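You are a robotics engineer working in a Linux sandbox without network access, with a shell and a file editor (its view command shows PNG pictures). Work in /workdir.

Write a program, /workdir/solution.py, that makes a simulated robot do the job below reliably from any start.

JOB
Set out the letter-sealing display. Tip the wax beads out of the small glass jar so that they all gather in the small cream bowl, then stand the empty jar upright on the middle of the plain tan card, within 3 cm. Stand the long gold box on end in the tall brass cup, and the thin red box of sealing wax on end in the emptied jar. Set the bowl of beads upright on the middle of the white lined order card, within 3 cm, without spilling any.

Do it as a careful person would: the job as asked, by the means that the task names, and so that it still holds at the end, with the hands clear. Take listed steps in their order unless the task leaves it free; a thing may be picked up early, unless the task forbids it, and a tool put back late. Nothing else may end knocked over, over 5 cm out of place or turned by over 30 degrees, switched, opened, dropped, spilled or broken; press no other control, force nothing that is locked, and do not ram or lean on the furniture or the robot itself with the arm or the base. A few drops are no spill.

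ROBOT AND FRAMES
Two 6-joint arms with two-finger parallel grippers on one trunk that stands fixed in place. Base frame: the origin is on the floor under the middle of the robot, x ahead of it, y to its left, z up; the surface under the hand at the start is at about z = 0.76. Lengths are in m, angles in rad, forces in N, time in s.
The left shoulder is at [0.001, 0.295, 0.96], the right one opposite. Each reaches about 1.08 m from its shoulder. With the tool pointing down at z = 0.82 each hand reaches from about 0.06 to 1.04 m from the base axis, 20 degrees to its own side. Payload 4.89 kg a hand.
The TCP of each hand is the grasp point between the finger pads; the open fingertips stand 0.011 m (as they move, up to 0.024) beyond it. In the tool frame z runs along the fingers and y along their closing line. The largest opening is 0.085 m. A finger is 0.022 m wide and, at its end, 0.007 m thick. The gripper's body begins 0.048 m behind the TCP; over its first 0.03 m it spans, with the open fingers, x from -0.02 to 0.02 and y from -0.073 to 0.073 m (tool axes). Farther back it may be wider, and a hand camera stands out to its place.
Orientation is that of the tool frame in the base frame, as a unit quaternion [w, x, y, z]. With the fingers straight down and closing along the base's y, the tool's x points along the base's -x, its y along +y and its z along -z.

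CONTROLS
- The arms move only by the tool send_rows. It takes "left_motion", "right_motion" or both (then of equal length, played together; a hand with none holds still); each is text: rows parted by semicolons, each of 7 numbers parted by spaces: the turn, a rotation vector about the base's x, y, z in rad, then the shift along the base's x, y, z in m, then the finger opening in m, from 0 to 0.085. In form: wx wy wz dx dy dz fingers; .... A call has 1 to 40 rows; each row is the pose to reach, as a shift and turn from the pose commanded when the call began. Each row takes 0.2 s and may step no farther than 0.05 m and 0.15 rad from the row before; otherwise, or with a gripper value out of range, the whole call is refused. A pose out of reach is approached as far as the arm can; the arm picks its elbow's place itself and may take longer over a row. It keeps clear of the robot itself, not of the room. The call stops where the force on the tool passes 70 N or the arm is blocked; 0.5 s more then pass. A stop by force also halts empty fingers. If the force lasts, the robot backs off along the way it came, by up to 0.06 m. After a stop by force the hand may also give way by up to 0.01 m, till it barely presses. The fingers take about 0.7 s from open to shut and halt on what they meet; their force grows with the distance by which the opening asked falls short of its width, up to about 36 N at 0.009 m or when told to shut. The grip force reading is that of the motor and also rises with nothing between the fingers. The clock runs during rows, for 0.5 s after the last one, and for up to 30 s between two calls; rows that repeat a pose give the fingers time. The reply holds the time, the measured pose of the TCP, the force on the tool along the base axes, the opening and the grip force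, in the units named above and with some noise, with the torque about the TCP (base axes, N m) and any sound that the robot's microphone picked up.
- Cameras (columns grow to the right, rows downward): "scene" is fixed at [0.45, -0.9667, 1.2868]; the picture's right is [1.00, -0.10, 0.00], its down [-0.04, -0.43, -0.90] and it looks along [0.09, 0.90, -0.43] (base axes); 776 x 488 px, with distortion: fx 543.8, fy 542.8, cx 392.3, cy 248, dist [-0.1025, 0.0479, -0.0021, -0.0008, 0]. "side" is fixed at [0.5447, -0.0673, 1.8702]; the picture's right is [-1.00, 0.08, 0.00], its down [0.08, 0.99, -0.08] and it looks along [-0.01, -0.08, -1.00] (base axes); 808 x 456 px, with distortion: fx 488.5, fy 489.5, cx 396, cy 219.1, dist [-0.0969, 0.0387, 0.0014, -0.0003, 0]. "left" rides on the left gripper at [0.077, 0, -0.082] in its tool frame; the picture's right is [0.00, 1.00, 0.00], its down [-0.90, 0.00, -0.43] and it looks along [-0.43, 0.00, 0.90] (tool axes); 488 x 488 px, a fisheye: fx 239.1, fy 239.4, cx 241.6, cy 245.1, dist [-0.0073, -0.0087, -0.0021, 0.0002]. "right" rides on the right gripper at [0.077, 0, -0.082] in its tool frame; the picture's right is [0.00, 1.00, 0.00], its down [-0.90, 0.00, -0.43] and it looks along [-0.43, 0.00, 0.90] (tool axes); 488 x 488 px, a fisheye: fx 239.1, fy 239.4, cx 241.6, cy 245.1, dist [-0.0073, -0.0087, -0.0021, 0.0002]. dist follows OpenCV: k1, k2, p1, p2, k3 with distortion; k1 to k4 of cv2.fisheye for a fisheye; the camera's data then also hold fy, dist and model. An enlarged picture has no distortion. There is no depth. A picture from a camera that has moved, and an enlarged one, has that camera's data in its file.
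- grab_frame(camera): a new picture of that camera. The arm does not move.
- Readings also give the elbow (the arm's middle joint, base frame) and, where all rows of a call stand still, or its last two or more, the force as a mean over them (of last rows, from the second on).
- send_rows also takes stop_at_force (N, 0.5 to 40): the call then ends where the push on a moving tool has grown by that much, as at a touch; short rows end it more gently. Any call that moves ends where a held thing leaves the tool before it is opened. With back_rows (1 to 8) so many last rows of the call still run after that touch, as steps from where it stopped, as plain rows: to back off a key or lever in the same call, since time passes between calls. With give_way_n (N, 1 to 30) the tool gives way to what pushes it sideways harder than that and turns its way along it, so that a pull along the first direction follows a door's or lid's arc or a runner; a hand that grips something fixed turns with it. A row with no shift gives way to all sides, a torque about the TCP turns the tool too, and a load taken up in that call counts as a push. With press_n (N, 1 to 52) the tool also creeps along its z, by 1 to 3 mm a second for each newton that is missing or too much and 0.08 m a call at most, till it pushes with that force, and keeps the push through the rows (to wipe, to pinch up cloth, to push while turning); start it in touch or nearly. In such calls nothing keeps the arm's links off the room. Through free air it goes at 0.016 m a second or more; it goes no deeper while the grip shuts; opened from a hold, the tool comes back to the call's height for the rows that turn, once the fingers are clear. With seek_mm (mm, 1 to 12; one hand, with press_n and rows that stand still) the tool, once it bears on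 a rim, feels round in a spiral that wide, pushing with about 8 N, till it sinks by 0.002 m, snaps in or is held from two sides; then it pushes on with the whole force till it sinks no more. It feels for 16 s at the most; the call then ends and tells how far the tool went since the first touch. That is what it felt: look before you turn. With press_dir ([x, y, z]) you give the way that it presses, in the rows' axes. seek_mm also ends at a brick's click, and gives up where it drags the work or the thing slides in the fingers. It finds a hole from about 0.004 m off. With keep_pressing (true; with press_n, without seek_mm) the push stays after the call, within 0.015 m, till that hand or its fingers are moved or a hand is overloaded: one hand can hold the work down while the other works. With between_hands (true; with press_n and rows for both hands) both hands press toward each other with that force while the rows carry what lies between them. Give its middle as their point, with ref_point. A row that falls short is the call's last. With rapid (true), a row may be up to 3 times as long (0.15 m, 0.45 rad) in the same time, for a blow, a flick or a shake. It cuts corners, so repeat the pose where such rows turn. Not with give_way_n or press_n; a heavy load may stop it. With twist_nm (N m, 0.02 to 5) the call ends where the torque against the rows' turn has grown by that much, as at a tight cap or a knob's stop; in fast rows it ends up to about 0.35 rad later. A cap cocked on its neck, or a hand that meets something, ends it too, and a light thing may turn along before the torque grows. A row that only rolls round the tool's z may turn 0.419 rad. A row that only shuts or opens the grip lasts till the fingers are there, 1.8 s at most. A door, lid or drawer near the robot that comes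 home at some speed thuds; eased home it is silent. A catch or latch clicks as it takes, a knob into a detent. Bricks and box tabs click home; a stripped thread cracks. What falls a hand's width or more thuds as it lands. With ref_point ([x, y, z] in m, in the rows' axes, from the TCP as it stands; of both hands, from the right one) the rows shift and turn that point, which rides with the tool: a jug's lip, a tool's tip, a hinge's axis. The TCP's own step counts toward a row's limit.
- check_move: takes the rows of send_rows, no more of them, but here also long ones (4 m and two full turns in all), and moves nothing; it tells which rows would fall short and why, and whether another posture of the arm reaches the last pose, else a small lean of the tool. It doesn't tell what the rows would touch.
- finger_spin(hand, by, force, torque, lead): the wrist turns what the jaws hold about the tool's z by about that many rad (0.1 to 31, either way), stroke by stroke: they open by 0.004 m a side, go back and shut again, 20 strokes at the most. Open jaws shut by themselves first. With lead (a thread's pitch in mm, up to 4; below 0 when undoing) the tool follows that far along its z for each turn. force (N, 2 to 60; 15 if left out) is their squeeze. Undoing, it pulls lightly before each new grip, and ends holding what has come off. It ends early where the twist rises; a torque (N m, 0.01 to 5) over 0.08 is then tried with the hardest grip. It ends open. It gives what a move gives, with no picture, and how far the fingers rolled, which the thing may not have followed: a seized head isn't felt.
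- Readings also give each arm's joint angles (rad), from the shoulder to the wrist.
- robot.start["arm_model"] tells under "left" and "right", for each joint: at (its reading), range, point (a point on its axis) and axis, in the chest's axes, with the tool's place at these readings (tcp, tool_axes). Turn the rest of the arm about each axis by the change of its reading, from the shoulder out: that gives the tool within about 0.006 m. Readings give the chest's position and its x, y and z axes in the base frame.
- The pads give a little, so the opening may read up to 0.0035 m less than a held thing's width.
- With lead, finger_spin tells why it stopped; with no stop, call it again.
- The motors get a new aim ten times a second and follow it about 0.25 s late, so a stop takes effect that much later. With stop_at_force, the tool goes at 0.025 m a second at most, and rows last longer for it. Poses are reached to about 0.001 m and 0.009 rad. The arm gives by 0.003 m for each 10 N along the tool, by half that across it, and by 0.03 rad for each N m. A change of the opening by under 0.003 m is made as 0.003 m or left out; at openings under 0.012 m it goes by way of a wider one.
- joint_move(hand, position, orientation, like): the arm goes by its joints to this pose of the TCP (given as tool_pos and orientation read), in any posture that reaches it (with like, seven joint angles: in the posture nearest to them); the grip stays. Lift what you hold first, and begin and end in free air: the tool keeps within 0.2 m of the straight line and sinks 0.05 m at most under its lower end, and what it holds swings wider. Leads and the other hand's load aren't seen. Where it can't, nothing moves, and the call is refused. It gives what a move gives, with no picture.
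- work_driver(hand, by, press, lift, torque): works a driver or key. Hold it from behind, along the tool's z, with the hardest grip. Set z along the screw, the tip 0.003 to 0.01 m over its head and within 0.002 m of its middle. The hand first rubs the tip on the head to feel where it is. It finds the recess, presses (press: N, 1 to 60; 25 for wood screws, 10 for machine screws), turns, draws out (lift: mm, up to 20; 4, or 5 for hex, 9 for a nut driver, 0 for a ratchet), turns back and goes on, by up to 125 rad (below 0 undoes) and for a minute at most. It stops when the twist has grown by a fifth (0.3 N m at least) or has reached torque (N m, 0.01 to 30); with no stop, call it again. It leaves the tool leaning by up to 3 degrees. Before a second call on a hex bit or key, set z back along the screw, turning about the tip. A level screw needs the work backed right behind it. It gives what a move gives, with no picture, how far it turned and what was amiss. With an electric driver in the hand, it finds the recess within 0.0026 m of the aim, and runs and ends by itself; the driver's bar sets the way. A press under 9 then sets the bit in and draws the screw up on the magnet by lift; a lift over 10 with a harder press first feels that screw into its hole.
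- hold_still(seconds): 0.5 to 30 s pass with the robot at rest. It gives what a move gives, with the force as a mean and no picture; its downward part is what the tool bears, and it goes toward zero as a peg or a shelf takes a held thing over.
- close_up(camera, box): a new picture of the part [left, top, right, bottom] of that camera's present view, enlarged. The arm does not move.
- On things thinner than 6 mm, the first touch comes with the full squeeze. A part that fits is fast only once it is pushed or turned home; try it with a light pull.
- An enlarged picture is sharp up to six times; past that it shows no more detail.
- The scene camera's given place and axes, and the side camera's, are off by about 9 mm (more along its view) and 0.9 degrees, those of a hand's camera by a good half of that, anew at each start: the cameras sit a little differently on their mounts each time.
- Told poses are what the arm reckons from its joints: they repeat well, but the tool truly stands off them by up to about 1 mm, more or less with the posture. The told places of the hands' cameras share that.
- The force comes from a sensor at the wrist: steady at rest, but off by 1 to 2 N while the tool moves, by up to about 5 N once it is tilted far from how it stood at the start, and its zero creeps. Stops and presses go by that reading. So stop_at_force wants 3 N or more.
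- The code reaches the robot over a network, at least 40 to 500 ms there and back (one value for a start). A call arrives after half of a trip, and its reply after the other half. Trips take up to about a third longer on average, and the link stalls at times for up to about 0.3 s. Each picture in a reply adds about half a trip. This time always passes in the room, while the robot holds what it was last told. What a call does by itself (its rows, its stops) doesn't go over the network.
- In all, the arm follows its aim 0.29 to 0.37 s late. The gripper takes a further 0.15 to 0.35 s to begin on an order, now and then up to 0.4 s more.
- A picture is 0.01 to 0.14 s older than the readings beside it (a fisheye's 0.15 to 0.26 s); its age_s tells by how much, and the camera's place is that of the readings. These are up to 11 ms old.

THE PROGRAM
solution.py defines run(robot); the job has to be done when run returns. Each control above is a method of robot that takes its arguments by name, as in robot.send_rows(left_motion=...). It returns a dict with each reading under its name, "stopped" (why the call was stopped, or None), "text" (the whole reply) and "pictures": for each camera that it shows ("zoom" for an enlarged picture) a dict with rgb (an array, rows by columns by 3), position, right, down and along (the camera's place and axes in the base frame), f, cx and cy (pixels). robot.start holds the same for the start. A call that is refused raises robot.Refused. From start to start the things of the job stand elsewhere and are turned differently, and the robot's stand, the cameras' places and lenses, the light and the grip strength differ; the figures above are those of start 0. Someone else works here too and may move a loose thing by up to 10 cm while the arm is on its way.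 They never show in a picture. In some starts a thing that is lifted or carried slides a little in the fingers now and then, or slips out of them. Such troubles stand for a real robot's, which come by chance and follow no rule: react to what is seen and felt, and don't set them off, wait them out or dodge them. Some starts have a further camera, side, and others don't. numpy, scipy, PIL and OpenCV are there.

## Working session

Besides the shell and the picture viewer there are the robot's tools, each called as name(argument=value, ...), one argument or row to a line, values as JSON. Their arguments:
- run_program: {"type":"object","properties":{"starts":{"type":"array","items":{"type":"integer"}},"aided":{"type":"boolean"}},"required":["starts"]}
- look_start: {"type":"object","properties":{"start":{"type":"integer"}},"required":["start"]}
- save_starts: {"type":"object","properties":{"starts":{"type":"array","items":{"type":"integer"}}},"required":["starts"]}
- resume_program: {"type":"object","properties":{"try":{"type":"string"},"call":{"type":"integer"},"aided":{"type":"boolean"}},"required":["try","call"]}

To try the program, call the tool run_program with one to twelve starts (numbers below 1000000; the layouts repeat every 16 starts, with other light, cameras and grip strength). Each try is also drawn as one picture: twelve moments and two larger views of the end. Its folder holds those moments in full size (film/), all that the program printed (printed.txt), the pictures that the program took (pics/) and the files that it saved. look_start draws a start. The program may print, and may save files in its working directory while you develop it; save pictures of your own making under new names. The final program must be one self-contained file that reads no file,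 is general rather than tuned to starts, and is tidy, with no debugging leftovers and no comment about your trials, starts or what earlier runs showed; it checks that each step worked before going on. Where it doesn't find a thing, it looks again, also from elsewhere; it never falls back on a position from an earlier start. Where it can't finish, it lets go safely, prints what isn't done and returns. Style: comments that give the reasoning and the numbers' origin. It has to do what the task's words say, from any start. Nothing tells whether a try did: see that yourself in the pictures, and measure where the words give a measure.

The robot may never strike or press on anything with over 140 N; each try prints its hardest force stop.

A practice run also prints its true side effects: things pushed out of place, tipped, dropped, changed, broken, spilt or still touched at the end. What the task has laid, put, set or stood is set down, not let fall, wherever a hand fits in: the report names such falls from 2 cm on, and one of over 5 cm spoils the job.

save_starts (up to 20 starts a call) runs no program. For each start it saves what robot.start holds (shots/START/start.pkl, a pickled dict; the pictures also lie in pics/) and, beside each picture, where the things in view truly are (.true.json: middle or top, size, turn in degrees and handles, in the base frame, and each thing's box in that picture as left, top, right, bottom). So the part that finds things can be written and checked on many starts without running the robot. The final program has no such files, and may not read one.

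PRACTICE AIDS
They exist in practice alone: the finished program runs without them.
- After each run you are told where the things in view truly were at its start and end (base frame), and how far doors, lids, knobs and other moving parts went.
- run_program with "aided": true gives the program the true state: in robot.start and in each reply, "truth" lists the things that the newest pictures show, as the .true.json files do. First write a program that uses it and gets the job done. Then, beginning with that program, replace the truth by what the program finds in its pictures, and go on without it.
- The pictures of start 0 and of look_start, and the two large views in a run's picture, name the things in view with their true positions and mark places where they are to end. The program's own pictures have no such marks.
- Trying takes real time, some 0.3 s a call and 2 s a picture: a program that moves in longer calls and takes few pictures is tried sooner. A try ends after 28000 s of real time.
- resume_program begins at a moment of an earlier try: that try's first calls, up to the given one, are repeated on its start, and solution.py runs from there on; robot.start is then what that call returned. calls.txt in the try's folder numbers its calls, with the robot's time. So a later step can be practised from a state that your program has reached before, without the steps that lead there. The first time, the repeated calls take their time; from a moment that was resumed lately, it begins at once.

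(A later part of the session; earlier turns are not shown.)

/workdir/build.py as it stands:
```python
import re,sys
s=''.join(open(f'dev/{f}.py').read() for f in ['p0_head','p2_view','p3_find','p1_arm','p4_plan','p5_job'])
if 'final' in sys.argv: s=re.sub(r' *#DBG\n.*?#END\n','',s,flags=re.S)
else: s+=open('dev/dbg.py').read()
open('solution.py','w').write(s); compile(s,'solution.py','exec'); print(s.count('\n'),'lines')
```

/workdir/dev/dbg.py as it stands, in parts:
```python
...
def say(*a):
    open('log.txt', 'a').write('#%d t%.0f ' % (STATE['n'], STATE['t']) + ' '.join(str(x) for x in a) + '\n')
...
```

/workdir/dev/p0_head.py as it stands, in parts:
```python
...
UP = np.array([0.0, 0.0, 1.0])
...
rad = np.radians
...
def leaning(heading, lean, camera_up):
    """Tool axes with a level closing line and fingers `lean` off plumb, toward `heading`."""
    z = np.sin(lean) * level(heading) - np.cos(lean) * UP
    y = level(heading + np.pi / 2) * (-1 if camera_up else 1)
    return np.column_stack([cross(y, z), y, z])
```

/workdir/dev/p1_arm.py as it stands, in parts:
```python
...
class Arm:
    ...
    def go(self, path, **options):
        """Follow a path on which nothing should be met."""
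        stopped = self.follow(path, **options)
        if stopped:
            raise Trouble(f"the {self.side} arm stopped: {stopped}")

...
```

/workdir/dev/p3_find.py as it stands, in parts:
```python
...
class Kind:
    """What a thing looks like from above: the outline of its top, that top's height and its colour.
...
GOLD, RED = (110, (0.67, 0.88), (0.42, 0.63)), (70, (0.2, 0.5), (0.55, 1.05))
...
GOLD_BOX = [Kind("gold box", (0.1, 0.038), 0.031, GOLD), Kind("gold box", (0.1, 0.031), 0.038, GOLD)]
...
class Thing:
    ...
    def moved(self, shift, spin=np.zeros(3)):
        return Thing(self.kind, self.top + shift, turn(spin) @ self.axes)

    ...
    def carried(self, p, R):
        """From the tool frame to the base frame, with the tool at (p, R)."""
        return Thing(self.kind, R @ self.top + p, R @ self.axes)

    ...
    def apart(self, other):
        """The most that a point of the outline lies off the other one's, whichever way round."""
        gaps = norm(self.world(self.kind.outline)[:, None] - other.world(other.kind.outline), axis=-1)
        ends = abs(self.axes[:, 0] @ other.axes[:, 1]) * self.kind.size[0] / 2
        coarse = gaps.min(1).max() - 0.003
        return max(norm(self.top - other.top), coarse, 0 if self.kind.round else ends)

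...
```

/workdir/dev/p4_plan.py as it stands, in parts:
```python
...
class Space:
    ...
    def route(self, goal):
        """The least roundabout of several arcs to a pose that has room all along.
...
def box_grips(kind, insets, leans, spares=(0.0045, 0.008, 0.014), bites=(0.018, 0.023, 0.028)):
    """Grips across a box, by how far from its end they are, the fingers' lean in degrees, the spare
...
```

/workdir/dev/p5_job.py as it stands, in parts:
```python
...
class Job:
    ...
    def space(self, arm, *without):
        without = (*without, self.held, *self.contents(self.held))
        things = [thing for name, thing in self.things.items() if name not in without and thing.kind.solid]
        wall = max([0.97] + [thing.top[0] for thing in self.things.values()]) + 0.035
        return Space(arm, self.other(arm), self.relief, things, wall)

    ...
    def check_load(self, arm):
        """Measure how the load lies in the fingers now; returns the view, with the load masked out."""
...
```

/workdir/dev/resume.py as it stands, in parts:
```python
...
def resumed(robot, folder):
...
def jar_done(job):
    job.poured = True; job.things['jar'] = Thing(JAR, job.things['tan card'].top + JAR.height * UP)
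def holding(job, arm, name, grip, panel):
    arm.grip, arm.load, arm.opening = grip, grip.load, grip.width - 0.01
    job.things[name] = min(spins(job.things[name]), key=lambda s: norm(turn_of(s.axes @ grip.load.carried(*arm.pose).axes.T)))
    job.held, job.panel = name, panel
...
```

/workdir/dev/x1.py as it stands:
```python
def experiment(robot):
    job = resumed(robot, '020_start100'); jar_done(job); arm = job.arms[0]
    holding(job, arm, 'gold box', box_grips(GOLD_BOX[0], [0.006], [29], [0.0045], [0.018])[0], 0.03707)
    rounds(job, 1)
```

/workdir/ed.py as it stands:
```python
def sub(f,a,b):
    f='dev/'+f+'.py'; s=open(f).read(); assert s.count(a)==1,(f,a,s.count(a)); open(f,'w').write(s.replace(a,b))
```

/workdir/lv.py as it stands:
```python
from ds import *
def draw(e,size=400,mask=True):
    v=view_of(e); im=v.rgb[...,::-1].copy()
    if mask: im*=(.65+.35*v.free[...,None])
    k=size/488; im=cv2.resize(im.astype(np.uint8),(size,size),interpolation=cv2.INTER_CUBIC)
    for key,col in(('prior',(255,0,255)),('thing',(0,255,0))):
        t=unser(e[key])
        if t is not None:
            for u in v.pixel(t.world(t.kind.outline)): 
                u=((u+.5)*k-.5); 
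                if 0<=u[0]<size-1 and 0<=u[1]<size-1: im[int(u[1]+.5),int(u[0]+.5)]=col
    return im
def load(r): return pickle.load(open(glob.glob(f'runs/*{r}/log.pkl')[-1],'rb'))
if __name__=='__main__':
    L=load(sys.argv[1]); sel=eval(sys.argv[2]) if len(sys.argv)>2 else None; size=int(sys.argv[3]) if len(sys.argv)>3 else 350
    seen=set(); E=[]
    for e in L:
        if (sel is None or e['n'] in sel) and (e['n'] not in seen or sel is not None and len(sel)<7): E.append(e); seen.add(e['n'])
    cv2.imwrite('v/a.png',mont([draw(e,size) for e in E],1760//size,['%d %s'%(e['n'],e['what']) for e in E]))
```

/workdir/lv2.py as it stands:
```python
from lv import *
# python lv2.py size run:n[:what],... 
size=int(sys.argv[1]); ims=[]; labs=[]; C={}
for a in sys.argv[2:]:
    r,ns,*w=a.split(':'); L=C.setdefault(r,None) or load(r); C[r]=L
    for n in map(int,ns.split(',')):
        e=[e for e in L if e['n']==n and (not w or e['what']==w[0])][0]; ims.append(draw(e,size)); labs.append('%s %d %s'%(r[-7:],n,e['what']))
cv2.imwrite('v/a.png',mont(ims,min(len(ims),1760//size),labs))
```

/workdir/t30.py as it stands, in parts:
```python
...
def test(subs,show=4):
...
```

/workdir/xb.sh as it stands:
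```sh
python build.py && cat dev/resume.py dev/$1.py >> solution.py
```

View /workdir/v/a.png

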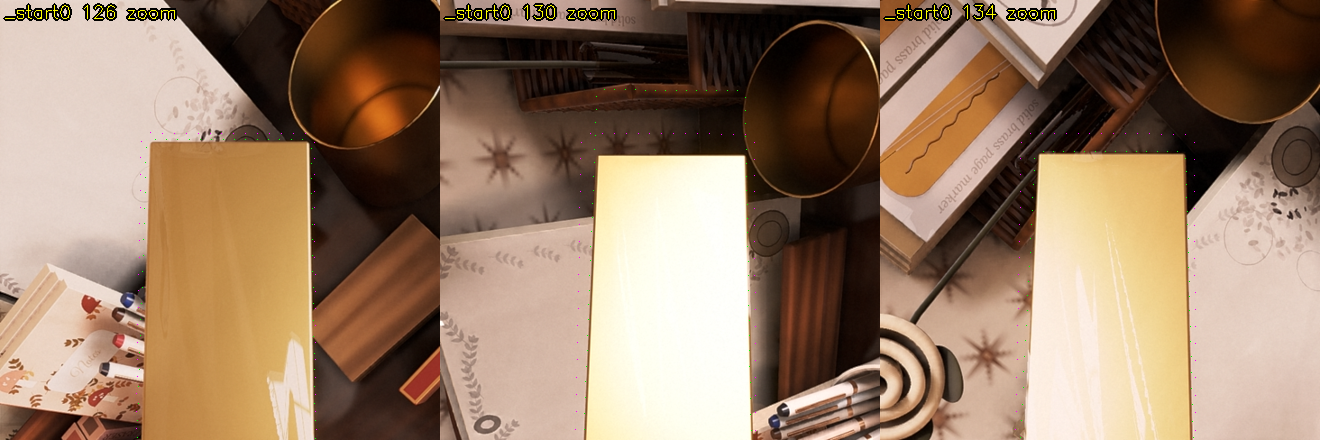

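```bash
cd /workdir && cat > t32.py <<'E'
from t30 import *
G=[('(1 + (crossed / 2.5) ** 2)','(1 + (crossed / np.maximum(2.5, (box.kind.name=="gold box") * sides)) ** 2)')]
for lam,sc in ((15,4),(30,4),(30,6),(60,8)): test(G+[('run + 30 * jump ** 2 / (jump ** 2 + 1))','run + 30 * jump ** 2 / (jump ** 2 + 1) - %s * (lambda c: c**2/(c**2+%s**2))(np.maximum.accumulate(np.pad(jump,(9,0)))[:-9]))'%(lam,sc))])
for lam in (1,2,4): test(G+[('run + 30 * jump ** 2 / (jump ** 2 + 1))','run + 30 * jump ** 2 / (jump ** 2 + 1) + %s * jump)'%lam)])
E
OMP_NUM_THREADS=1 python t32.py | sed 's/014_start9#[0-9]* red[^;]*; //g; s/020_start117#24[48][^;]*; //g'
```

```text
322 mean [1.8655 0.7774] med [1.5662 0.4175] p95 [4.3938 2.6262]
  021_start100#4 NONE; 021_start100#5 gol d1.6 a-2.1 s0.24; 021_start100#6 gol d3.1 a-0.0 s0.56
322 mean [1.8655 0.7774] med [1.5662 0.4175] p95 [4.3938 2.6262]
  021_start100#4 NONE; 021_start100#5 gol d1.6 a-2.1 s0.24; 021_start100#6 gol d3.1 a-0.0 s0.56
322 mean [1.8655 0.7774] med [1.5662 0.4175] p95 [4.3938 2.6262]
  021_start100#4 NONE; 021_start100#5 gol d1.6 a-2.1 s0.24; 021_start100#6 gol d3.1 a-0.0 s0.56
322 mean [1.8655 0.7774] med [1.5662 0.4175] p95 [4.3938 2.6262]
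  021_start100#4 NONE; 021_start100#5 gol d1.6 a-2.1 s0.24; 021_start100#6 gol d3.1 a-0.0 s0.56
322 mean [1.8949 0.7824] med [1.5931 0.4175] p95 [4.3938 2.6262]
  013_start0#256 red d7.3 a0.1 s1.07; 013_start6#172 red d7.4 a-1.2 s1.12; 021_start100#4 NONE; 021_start100#5 gol d1.6 a-2.1 s0.24; 021_start100#6 gol d3.1 a-0.0 s0.56
322 mean [1.9647 0.7829] med [1.6041 0.4175] p95 [4.4206 2.6262]
  013_start0#126 gol d15.6 a-0.4 s1.15; 013_start0#256 red d7.3 a0.1 s1.07; 013_start13#151 gol d12.0 a0.4 s1.20; 013_start6#172 red d7.4 a-1.2 s1.12; 021_start100#4 NONE; 021_start100#5 gol d1.6 a-2.1 s0.24; 021_start100#6 gol d3.1 a-0.0 s0.56
322 mean [2.4446 0.7825] med [1.6233 0.4197] p95 [6.2191 2.6262]
  013_start0#126 gol d15.6 a-0.4 s1.15; 013_start0#256 red d7.3 a0.1 s1.07; 013_start0#260 red d9.6 a0.2 s1.01; 013_start13#151 gol d12.0 a0.4 s1.20; 013_start13#213 red d21.6 a0.5 s0.87; 013_start6#172 red d7.4 a-1.2 s1.12; 013_start8#153 gol d19.7 a0.2 s1.10; 013_start8#199 red d22.1 a0.2 s1.02; 013_start8#215 red d14.7 a0.1 s1.06; 014_start11#130 gol d19.9 a2.8 s0.54; 014_start15#170 red d16.8 a0.0 s1.04; 017_start98#173 red d18.7 a0.2 s1.08; 020_start120#171 red d18.1 a0.5 s0.80; 020_start123#157 gol d8.3 a-0.0 s1.40; 021_start100#4 NONE; 021_start100#5 gol d1.6 a-2.1 s0.24; 021_start100#6 gol d3.1 a-0.0 s0.56
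```

```bash
cd /workdir && cat > /tmp/e.py <<'E'
from ed import sub
sub('p3_find','''    edge = sides / (sides + 1.5) / (1 + (crossed / 2.5) ** 2)
''','''    # Creases in the gold box's foil are steps too, but weaker ones than its sides.
    edge = sides / (sides + 1.5) / (1 + (crossed / np.maximum(2.5, 0 if box.kind.border else sides)) ** 2)
''')
sub('p3_find','''    # It ends where the sides end and the colour down the middle jumps; a border makes two jumps in 2 mm.
''','''    # It ends where the sides end and the colour down the middle first jumps; a border makes two jumps in 2 mm.
''')
sub('p3_find','''    last = np.argmax(run + 30 * jump ** 2 / (jump ** 2 + 1))
''','''    passed = np.maximum.accumulate(np.pad(jump, (9, 0)))[:-9]
    last = np.argmax(run + 30 * jump ** 2 / (jump ** 2 + 1) - 30 * passed ** 2 / (passed ** 2 + 16))
''')
sub('p3_find','''edge="bright", inked=False):
        self.name, self.size, self.height, self.tint, self.inked = name, size, height, tint, inked
''','''edge="bright", inked=False, border=0.0):
        self.name, self.size, self.height, self.tint = name, size, height, tint
        self.inked, self.border = inked, border
''')
sub('p3_find','''RED_BOX = [Kind("red box", (0.108, 0.014), 0.046, RED), Kind("red box", (0.108, 0.046), 0.014, RED)]''',
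'''RED_BOX = [Kind("red box", (0.108, a), b, RED, border=0.0019) for a, b in ((0.014, 0.046), (0.046, 0.014))]''')
sub('p3_find','''GOLD_BOX = [Kind("gold box", (0.1, 0.038), 0.031, GOLD), Kind("gold box", (0.1, 0.031), 0.038, GOLD)]''',
'''GOLD_BOX = [Kind("gold box", (0.1, a), b, GOLD) for a, b in ((0.038, 0.031), (0.031, 0.038))]''')
sub('p5_job','self.panel or 0.85 * width','self.panel or width - 2 * taken.kind.border')
E
python /tmp/e.py && OMP_NUM_THREADS=1 python -c "
from t30 import *
test([])" && sed -i 's/rounds(job, 1)/rounds(job, 3)/' dev/x1.py && sed -i 's/^    rounds(job, 3)/    job.things["red box"] = job.things["red box"].moved([0.018, 0.03, 0]); rounds(job, 3)/' dev/x1.py && sh xb.sh x1
```

```text
322 mean [1.8655 0.7774] med [1.5662 0.4175] p95 [4.3938 2.6262]
  014_start9#171 red d6.4 a0.4 s1.19; 014_start9#175 red d6.7 a0.5 s1.16; 014_start9#179 red d6.2 a0.4 s1.45; 014_start9#183 red d5.9 a0.8 s1.25; 020_start117#244 red d4.5 a-19.4 s0.29; 020_start117#248 red d4.2 a-14.1 s0.38; 021_start100#4 NONE; 021_start100#5 gol d1.6 a-2.1 s0.24; 021_start100#6 gol d3.1 a-0.0 s0.56
1698 lines
```

resume_program(
  try="020_start100",
  call=137,
  aided=true,
)

```text
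start 100: the program ran to its end; ended at 352 s after 26 calls; force stops 0; side effects: none; picture: runs/022_start100/film.png
truly, at the start (base frame, m): wax bead jar middle [0.332, -0.214, 0.802], turned -44.0 degrees; small bowl middle [0.315, -0.095, 0.784], turned 96.0 degrees; kraft card middle [0.5, 0.08, 0.76], turned -93.0 degrees; gold sticker box middle [0.817, 0.133, 0.775], turned -92.0 degrees; brass cup top [0.974, -0.027, 0.764], turned -90.0 degrees; sealing wax box middle [0.812, 0.172, 0.783], turned -90.0 degrees; bead jar top [0.332, -0.214, 0.764], turned -44.0 degrees; order card middle [0.7, -0.155, 0.76], turned -88.0 degrees; backing card middle [0.54, -0.31, 0.761], turned -92.0 degrees; small print middle [0.694, -0.32, 0.761], its own corners [[0.625, -0.278, 0.76], [0.628, -0.367, 0.76], [0.763, -0.363, 0.76], [0.76, -0.273, 0.76]], 100% lying open; ink pad middle [0.54, -0.18, 0.768], turned -90.0 degrees; sticker pack middle [0.582, 0.282, 0.825], turned -90.0 degrees; sticker pack middle [0.609, 0.284, 0.822], turned -90.0 degrees; paste pot lid middle [0.77, -0.45, 0.787], turned -90.0 degrees; sticker pack middle [0.538, 0.305, 0.821], turned -90.0 degrees; sticker pack middle [0.524, 0.3, 0.819], turned -90.0 degrees
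truly, at the end (base frame, m): wax bead jar middle [0.5, 0.081, 0.803], turned -30.0 degrees; small bowl middle [0.315, -0.095, 0.784], turned 96.0 degrees; kraft card middle [0.5, 0.08, 0.76], turned -93.0 degrees; gold sticker box middle [0.813, 0.141, 0.775], turned -91.0 degrees; brass cup top [0.974, -0.027, 0.764], turned -90.0 degrees; sealing wax box middle [0.83, 0.202, 0.783], turned -90.0 degrees; bead jar top [0.5, 0.081, 0.765], turned -30.0 degrees; order card middle [0.7, -0.155, 0.76], turned -88.0 degrees; black ink pen middle [0.929, 0.166, 0.829], turned -74.0 degrees; red ink pen middle [0.937, 0.162, 0.828], turned -75.0 degrees; blue ink pen middle [0.943, 0.141, 0.829], turned -71.0 degrees; black ink pen middle [0.947, 0.132, 0.831], turned -88.0 degrees; brown ink pen middle [0.949, 0.152, 0.832], turned -80.0 degrees; mug middle [0.928, 0.163, 0.808], turned -91.0 degrees; pocket notebook middle [0.969, 0.215, 0.839], turned -87.0 degrees; pocket notebook middle [0.978, 0.217, 0.839], turned -87.0 degrees
Mishap: there is no room at the cup
Mishap: there is no room at the cup
```

```bash
cd /workdir && cut -c1-150 runs/022_start100/log.txt | tail -n +8
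```

```text
#4 t325 zoom  s-1.00 panel 37.07
#5 t325 zoom  s0.26 panel 37.07
#6 t325 zoom  s0.66 panel 37.07
#6 t325 held gold box [0.7681 0.1356 0.8614] err[-5.9 -0.4 10.4] tilt 64/64 d46.1 turn 64.0
#6 t325 spot cup [ 0.9755 -0.028   0.764 ] err[1.5 -1.0 0.0] tilt None s1.00
#6 t325 aim cup inf 0.0000
#6 t325 TROUBLE there is no room at the cup
#8 t328 mishap gold box [0.7678 0.1349 0.8616] err[-6.2 -1.1 10.6] tilt 64
#8 t328 width 0.0376 26.4 [0.7588 0.1351 0.9147]
#13 t332 zoom  s1.15 panel 37.07
#13 t332 held gold box [0.7555 0.1359 0.8874] err[-18.5 -0.1 36.4] tilt 64/64 d28.9 turn 0.2
#13 t332 spot cup [ 0.9755 -0.028   0.764 ] err[1.5 -1.0 0.0] tilt None s1.00
#13 t332 aim cup inf 0.0000
#13 t332 TROUBLE there is no room at the cup
#15 t334 mishap gold box [0.7553 0.1352 0.8876] err[-18.7 -0.8 36.6] tilt 64
#15 t334 width 0.0376 26.4 [0.7588 0.1351 0.9147]
#20 t338 zoom  s1.15 panel 37.07
#20 t338 held gold box [0.7552 0.1359 0.8879] err[-18.8 -0.1 36.9] tilt 64/64 d0.5 turn 0.3
#22 t345 STOP send_rows stopped in row 12 (right hand): the force on the tool changed by as much as
#22 t345 down 0.0366 [1.1 0.2 1.8] [-0.09  0.01 -0.09]
#24 t346 low gold box [0.8286 0.1405 0.843 ] err[-21.4 0.5 33.0] tilt 56
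#25 t348 released 0.0432 0.0430
#26 t352 end
```

```bash
cd /workdir && python lv2.py 440 022_start100:5,6,13,20:zoom
```

```text
(no output)
```

View /workdir/v/a.png

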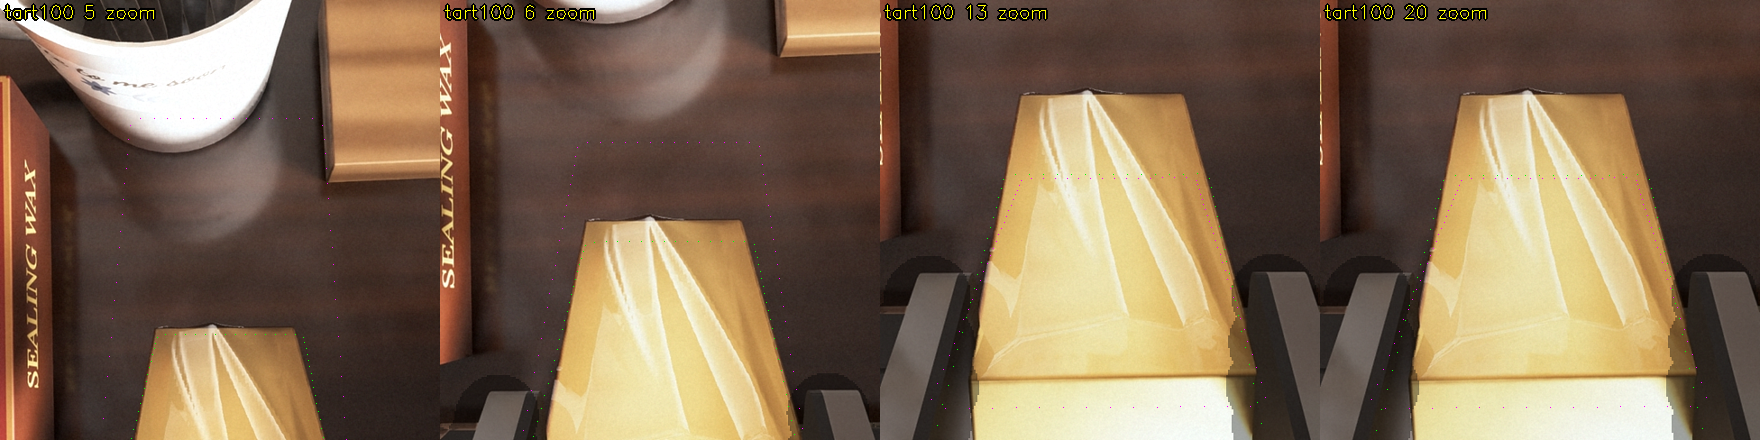

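```bash
cd /workdir && cat > /tmp/e.py <<'E'
from ed import sub
sub('p5_job','''        """A held box as a close-up shows it. Held near one end, it swings down about the pads when it slips."""''',
'''        """A held box as a close-up shows it. When it slips, it swings down about the pads' lowest corners."""''')
sub('p5_job','view.tool_at + 0.012 * view.tool_axes[:, 2], taken','view.tool_at + view.tool_axes @ [-0.008, 0, 0.017], taken')
sub('p5_job','rad([0, 25, 50, 75] if','rad([0, 25, 50] if')
sub('p5_job','''        for box in sorted(guesses, key=lambda guess: -guess.axes[:, 0] @ last.axes[:, 0]):''',
'''        # A guess had better be 10 degrees short of the swing than beyond it, where the view grazes its face.
        for box in sorted(guesses, key=lambda guess: -guess.axes[:, 0] @ last.axes @ [1, 0, 0.18]):''')
sub('p5_job','np.cos(rad(18))','np.cos(rad(30))')
E
python /tmp/e.py; cat > dev/x2.py <<'E'
def experiment(robot):
    job = resumed(robot, '020_start100'); jar_done(job); arm = job.arms[0]
    holding(job, arm, 'gold box', box_grips(GOLD_BOX[0], [0.006], [29], [0.0045], [0.018])[0], 0.03707)
    job.check_load(arm)
    arm.go([(arm.p + 0.13 * UP, arm.R)], speed=0.1)
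    for x, y, heading, lean, up in ((.76, .1, 0, 29, 1), (.7, -.1, 30, 20, 1), (.6, -.2, 70, 10, 1), (.55, -.3, 120, 0, 1), (.6, -.1, 180, 0, 1), (.8, -.1, 0, 15, 0), (.85, -.05, 20, 25, 0), (.6, 0.05, 40, 30, 0)):
        try: arm.go(job.space(arm).route((np.array([x, y, 1.06]), leaning(rad(heading), rad(lean), up))), speed=0.15, spin=0.5)
        except Trouble as t: say('skip', t); continue
        job.check_load(arm)
E
sh xb.sh x2
```

```text
1699 lines
```

resume_program(
  try="020_start100",
  call=137,
  aided=true,
)

```text
start 100: the program ran to its end; ended at 379 s after 42 calls; force stops 0; side effects: gold foil pack is still touched; picture: runs/023_start100/film.png
truly, at the start (base frame, m): wax bead jar middle [0.332, -0.214, 0.802], turned -44.0 degrees; small bowl middle [0.315, -0.095, 0.784], turned 96.0 degrees; kraft card middle [0.5, 0.08, 0.76], turned -93.0 degrees; gold sticker box middle [0.817, 0.133, 0.775], turned -92.0 degrees; brass cup top [0.974, -0.027, 0.764], turned -90.0 degrees; sealing wax box middle [0.812, 0.172, 0.783], turned -90.0 degrees; bead jar top [0.332, -0.214, 0.764], turned -44.0 degrees; order card middle [0.7, -0.155, 0.76], turned -88.0 degrees; backing card middle [0.54, -0.31, 0.761], turned -92.0 degrees; small print middle [0.694, -0.32, 0.761], its own corners [[0.625, -0.278, 0.76], [0.628, -0.367, 0.76], [0.763, -0.363, 0.76], [0.76, -0.273, 0.76]], 100% lying open; ink pad middle [0.54, -0.18, 0.768], turned -90.0 degrees; sticker pack middle [0.582, 0.282, 0.825], turned -90.0 degrees; sticker pack middle [0.609, 0.284, 0.822], turned -90.0 degrees; paste pot lid middle [0.77, -0.45, 0.787], turned -90.0 degrees; sticker pack middle [0.538, 0.305, 0.821], turned -90.0 degrees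; sticker pack middle [0.524, 0.3, 0.819], turned -90.0 degrees
truly, at the end (base frame, m): wax bead jar middle [0.5, 0.081, 0.803], turned -30.0 degrees; small bowl middle [0.315, -0.095, 0.784], turned 96.0 degrees; kraft card middle [0.5, 0.08, 0.76], turned -93.0 degrees; gold sticker box middle [0.632, 0.077, 1.009], turned 130.0 degrees; brass cup top [0.974, -0.027, 0.764], turned -90.0 degrees; sealing wax box middle [0.83, 0.202, 0.783], turned -90.0 degrees; bead jar top [0.5, 0.081, 0.765], turned -30.0 degrees; order card middle [0.7, -0.155, 0.76], turned -88.0 degrees; greeting card box middle [0.683, 0.121, 0.793], turned -90.0 degrees; greeting card box middle [0.699, 0.002, 0.793], turned -90.0 degrees; greeting card box middle [0.683, 0.121, 0.771], turned -90.0 degrees; greeting card box middle [0.699, 0.002, 0.771], turned -90.0 degrees; gift tag box middle [0.705, 0.215, 0.793], turned -92.0 degrees; sticker pack middle [0.582, 0.282, 0.825], turned -90.0 degrees; sticker pack middle [0.609, 0.284, 0.822], turned -90.0 degrees; sticker pack middle [0.595, 0.295, 0.819], turned -90.0 degrees
truly, parts that move: stamp frame slides from 0 (shut) to 14 (open) mm: -0 at the start, -0 to -0 on the way, -0 at the end; postal scale tare button slides from 0 (shut) to 2 (open) mm: -0 at the start, -0 to -0 on the way, -0 at the end
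```

```bash
cd /workdir && cut -c1-150 runs/023_start100/log.txt | tail -n +8
```

```text
#4 t322 zoom  s-1.00 panel 37.07
#5 t322 zoom  s0.16 panel 37.07
#6 t322 zoom  s0.67 panel 37.07
#6 t322 held gold box [0.7681 0.1356 0.8613] err[-5.9 -0.4 10.3] tilt 64/64 d46.2 turn 64.0
#11 t330 zoom  s1.17 panel 37.07
#11 t330 held gold box [0.7599 0.1009 1.0276] err[-15.1 -0.1 30.6] tilt 64/64 d22.5 turn 0.5
#16 t346 zoom  s0.52 panel 37.07
#16 t346 held gold box [ 0.7043 -0.097   0.9947] err[1.3 -0.0 -0.3] tilt 73/73 d34.4 turn 0.5
#20 t351 zoom  s0.47 panel 37.07
#20 t351 held gold box [ 0.597  -0.206   1.0119] err[1.0 -0.0 16.9] tilt 82/82 d16.8 turn 0.8
#24 t357 zoom  s0.51 panel 37.07
#24 t357 held gold box [ 0.5584 -0.3152  1.0051] err[1.4 0.8 8.1] tilt 92/90 d8.9 turn 2.4
#28 t362 zoom  s1.20 panel 37.07
#28 t362 held gold box [ 0.6216 -0.101   1.0181] err[4.6 1.0 21.1] tilt 92/73 d13.8 turn 16.2
#32 t367 zoom  s0.54 panel 37.07
#32 t367 held gold box [ 0.83   -0.1007  1.0325] err[-1.0 0.3 30.5] tilt 105/71 d7.3 turn 17.1
#36 t372 zoom  s0.91 panel 37.07
#37 t372 zoom  s0.60 panel 37.07
#38 t372 zoom  s1.07 panel 37.07
#38 t372 held gold box [ 0.887  -0.0376  1.0089] err[0.0 0.4 1.9] tilt 113/112 d29.6 turn 30.4
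#42 t378 zoom  s1.04 panel 37.07
#42 t378 held gold box [0.6321 0.0765 1.0093] err[0.1 -0.5 0.3] tilt 115/115 d2.9 turn 1.5
#42 t378 end
```

```bash
cd /workdir && python lv2.py 350 023_start100:6,11,16,20,24,28,32,36,38,42:zoom
```

```text
(no output)
```

View /workdir/v/a.png

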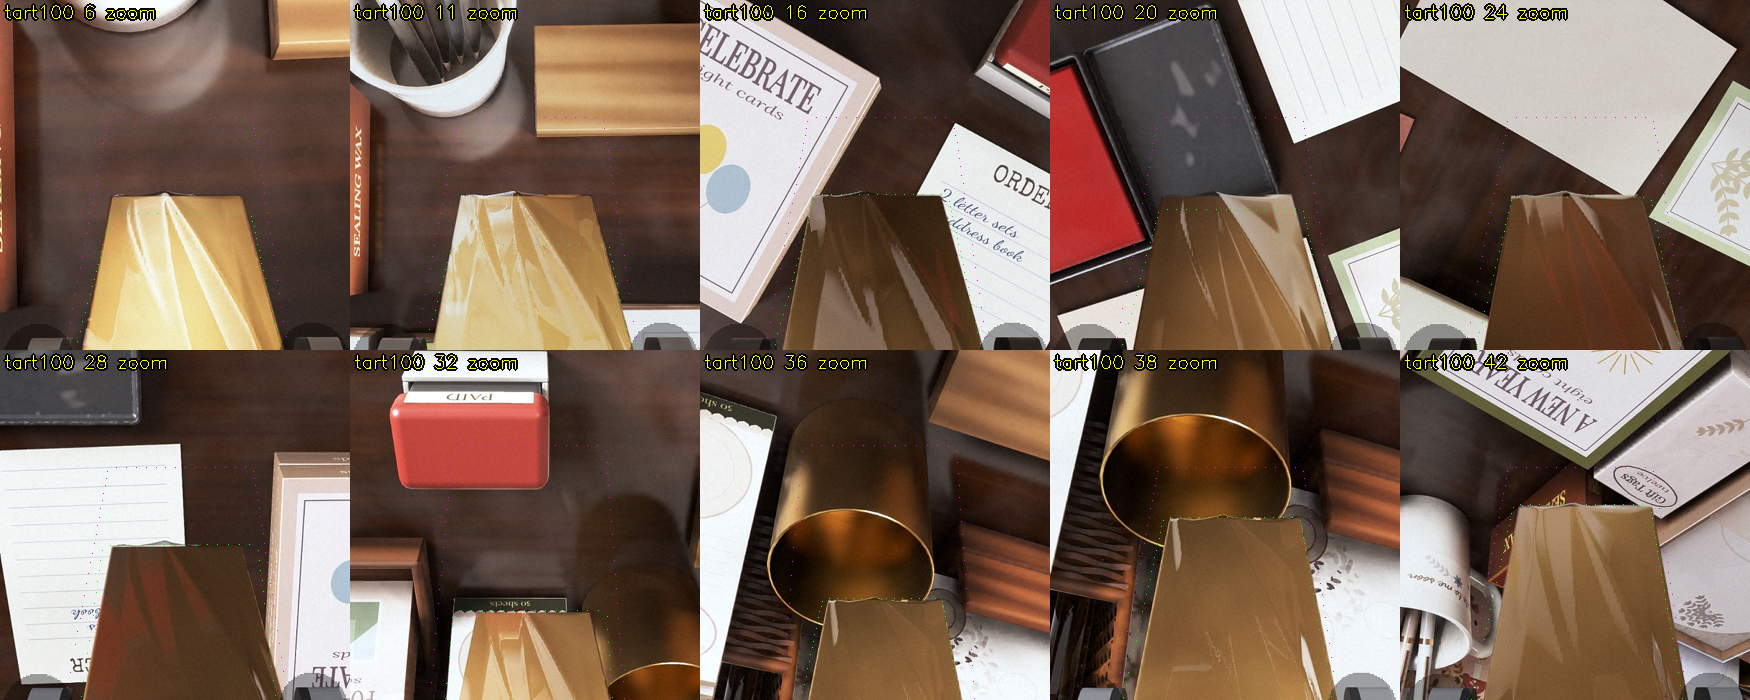

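```bash
cd /workdir && cat > /tmp/e.py <<'E'
from ed import sub
sub('p5_job','''                if seen.axes[:, 0] @ box.axes[:, 0] > np.cos(rad(30)):
                    return seen
''','''                if seen.axes[:, 0] @ box.axes[:, 0] > np.cos(rad(30)):
                    # Its weight only draws it outward; if it seems to have slid in, a crease was taken for its end.
                    inward = (box.top - pads) @ box.axes[:, 0] - (seen.top - pads) @ seen.axes[:, 0]
                    return seen.moved(inward * seen.axes[:, 0]) if inward > 0.007 else seen
''')
sub('p5_job','''            # A slide of 13 mm leaves half of the bite; just off the table, a fresh grasp is soon had.
            if load.kind.round and arm.load.apart(arm.grip.load) > 0.013 and (
                    arm.load.carried(*arm.pose).apart(self.things[self.held]) < 0.03):
''','''            # A slide of 13 mm leaves a vessel half of its bite; just off the table, a fresh grasp is soon had.
            # A box whose far end has come down by 55 mm hangs by a corner.
            just_lifted = arm.load.carried(*arm.pose).apart(self.things[self.held]) < 0.03
            if arm.load.apart(arm.grip.load) > (0.013 if just_lifted and load.kind.round else 0.055):
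''')
E
python /tmp/e.py; sed -i 's/rounds(job, 3)/rounds(job, 4)/' dev/x1.py; sh xb.sh x1
```

```text
1702 lines
```

resume_program(
  try="020_start100",
  call=137,
  aided=true,
)

```text
start 100: the program ran to its end; ended at 423 s after 61 calls; force stops 0; side effects: none; picture: runs/024_start100/film.png
truly, at the start (base frame, m): wax bead jar middle [0.332, -0.214, 0.802], turned -44.0 degrees; small bowl middle [0.315, -0.095, 0.784], turned 96.0 degrees; kraft card middle [0.5, 0.08, 0.76], turned -93.0 degrees; gold sticker box middle [0.817, 0.133, 0.775], turned -92.0 degrees; brass cup top [0.974, -0.027, 0.764], turned -90.0 degrees; sealing wax box middle [0.812, 0.172, 0.783], turned -90.0 degrees; bead jar top [0.332, -0.214, 0.764], turned -44.0 degrees; order card middle [0.7, -0.155, 0.76], turned -88.0 degrees; backing card middle [0.54, -0.31, 0.761], turned -92.0 degrees; small print middle [0.694, -0.32, 0.761], its own corners [[0.625, -0.278, 0.76], [0.628, -0.367, 0.76], [0.763, -0.363, 0.76], [0.76, -0.273, 0.76]], 100% lying open; ink pad middle [0.54, -0.18, 0.768], turned -90.0 degrees; sticker pack middle [0.582, 0.282, 0.825], turned -90.0 degrees; sticker pack middle [0.609, 0.284, 0.822], turned -90.0 degrees; paste pot lid middle [0.77, -0.45, 0.787], turned -90.0 degrees; sticker pack middle [0.538, 0.305, 0.821], turned -90.0 degrees; sticker pack middle [0.524, 0.3, 0.819], turned -90.0 degrees
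truly, at the end (base frame, m): wax bead jar middle [0.5, 0.081, 0.803], turned -30.0 degrees; small bowl middle [0.315, -0.095, 0.784], turned 96.0 degrees; kraft card middle [0.5, 0.08, 0.76], turned -93.0 degrees; gold sticker box middle [0.984, -0.024, 0.814], turned 92.0 degrees; brass cup top [0.974, -0.027, 0.764], turned -90.0 degrees; sealing wax box middle [0.83, 0.202, 0.783], turned -90.0 degrees; bead jar top [0.5, 0.081, 0.765], turned -30.0 degrees; order card middle [0.7, -0.155, 0.76], turned -88.0 degrees; wooden stamp block middle [0.893, 0.05, 0.77], turned -89.0 degrees; brass cup middle [0.974, -0.027, 0.81], turned -90.0 degrees; black ink pen middle [0.93, 0.138, 0.829], turned -82.0 degrees; blue ink pen middle [0.931, 0.147, 0.828], turned -82.0 degrees; brown ink pen middle [0.94, 0.154, 0.832], turned -94.0 degrees; red ink pen middle [0.932, 0.163, 0.827], turned -85.0 degrees; black ink pen middle [0.923, 0.171, 0.829], turned -81.0 degrees; mug middle [0.921, 0.169, 0.808], turned -103.0 degrees
Mishap: the gold box has slid in the fingers
```

```bash
cd /workdir && cut -c1-150 runs/024_start100/log.txt | tail -n +8
```

```text
#4 t323 zoom  s-1.00 panel 37.07
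#5 t323 zoom  s0.16 panel 37.07
#6 t323 zoom  s0.67 panel 37.07
#6 t323 held gold box [0.7717 0.1355 0.8538] err[-2.3 -0.5 2.8] tilt 64/64 d49.0 turn 64.0
#6 t323 spot cup [ 0.9755 -0.028   0.764 ] err[1.5 -1.0 0.0] tilt None s1.00
#6 t323 TROUBLE the gold box has slid in the fingers
#8 t326 mishap gold box [0.7714 0.1348 0.8539] err[-2.6 -1.2 2.9] tilt 64
#8 t326 width 0.0376 26.5 [0.7588 0.1351 0.9146]
#13 t330 zoom  s0.68 panel 37.07
#13 t330 held gold box [0.7717 0.1355 0.8538] err[-2.3 -0.5 2.8] tilt 64/64 d0.0 turn 0.0
#16 t341 STOP send_rows stopped in row 9 (right hand): the force on the tool changed by as much as 
#16 t341 down 0.0020 [ 1.2 -0.1  1.8] [-0.04  0.05 -0.04]
#18 t342 low gold box [0.8289 0.1401 0.8085] err[-2.1 -0.9 2.5] tilt 44
#19 t344 released 0.0432 0.0430
#23 t351 seek gold box [0.8155 0.1401 0.7755] err[0.5 0.1 0.5] tilt 0 s1.00
#23 t351 grasp gold box cost 5.29 right head 3 lean 29 open 0.052 [0.7716 0.1376 0.7984]
#27 t361 spot gold box [0.8156 0.14   0.7755] err[0.6 0.0 0.5] tilt 0 s1.00
#27 t361 spot cup [ 0.9755 -0.0283  0.764 ] err[1.5 -1.3 0.0] tilt None s1.00
#27 t361 spot red box [0.8297 0.2021 0.783 ] err[-0.3 0.1 0.0] tilt 0 s1.00
#30 t365 spot gold box [0.8158 0.14   0.7755] err[0.8 -0.0 0.5] tilt 0 s1.00
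#30 t365 spot cup [0.8079 0.1386 0.764 ] err[-166.1 165.6 0.0] tilt None s0.00
#30 t365 spot red box [0.8296 0.2019 0.783 ] err[-0.4 -0.1 0.0] tilt 0 s1.00
#32 t371 width 0.0373 29.5
#35 t372 zoom  s1.89 panel 0.00
#35 t372 held gold box [0.8162 0.1407 0.7756] err[0.2 0.7 -0.4] tilt 0/0 d0.8 turn 0.3
#39 t378 zoom  s1.80 panel 37.11
#39 t378 held gold box [0.8014 0.1401 0.8921] err[0.4 1.1 1.1] tilt 0/1 d0.7 turn 0.5
#39 t378 spot cup [ 0.9754 -0.0281  0.764 ] err[1.4 -1.1 0.0] tilt None s1.00
#39 t378 aim cup 1.8418 180.0000
#43 t384 zoom  s1.28 panel 37.11
#43 t384 held gold box [0.8659 0.0562 0.9818] err[-0.1 1.2 1.8] tilt 37/38 d0.8 turn 0.5
#43 t384 spot cup [ 0.9746 -0.0266  0.764 ] err[0.6 0.4 0.0] tilt None s1.00
#47 t390 zoom  s1.84 panel 37.11
#47 t390 held gold box [0.9206 0.0051 0.9838] err[3.6 1.1 -1.2] tilt 69/67 d5.2 turn 4.1
#47 t390 spot cup [ 0.9748 -0.0256  0.764 ] err[0.8 1.4 0.0] tilt None s1.00
#47 t390 aim cup 2.1131 180.0000
#51 t397 zoom  s1.80 panel 37.11
#51 t397 held gold box [ 0.9764 -0.0264  0.93  ] err[0.4 0.6 1.0] tilt 94/93 d4.6 turn 2.2
#51 t397 spot cup [ 0.9764 -0.0257  0.764 ] err[2.4 1.3 -46.0] tilt 0 s1.00
#51 t397 hang 0.0149 0
#54 t408 down 0.0000 [0.7 0.1 0.3] [-0.02  0.16 -0.08]
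#56 t409 low gold box [ 0.9809 -0.0264  0.8289] err[-0.1 0.6 0.9] tilt 91
#57 t411 released 0.0432 0.0430
#61 t423 spot cup [ 0.9746 -0.0273  0.764 ] err[0.6 -0.3 -46.0] tilt 0 s1.00
#61 t423 end gold box NONE s1.00
#61 t423 end
```

```bash
cd /workdir && python build.py && cp -r dev bak/06
```

```text
1702 lines
```

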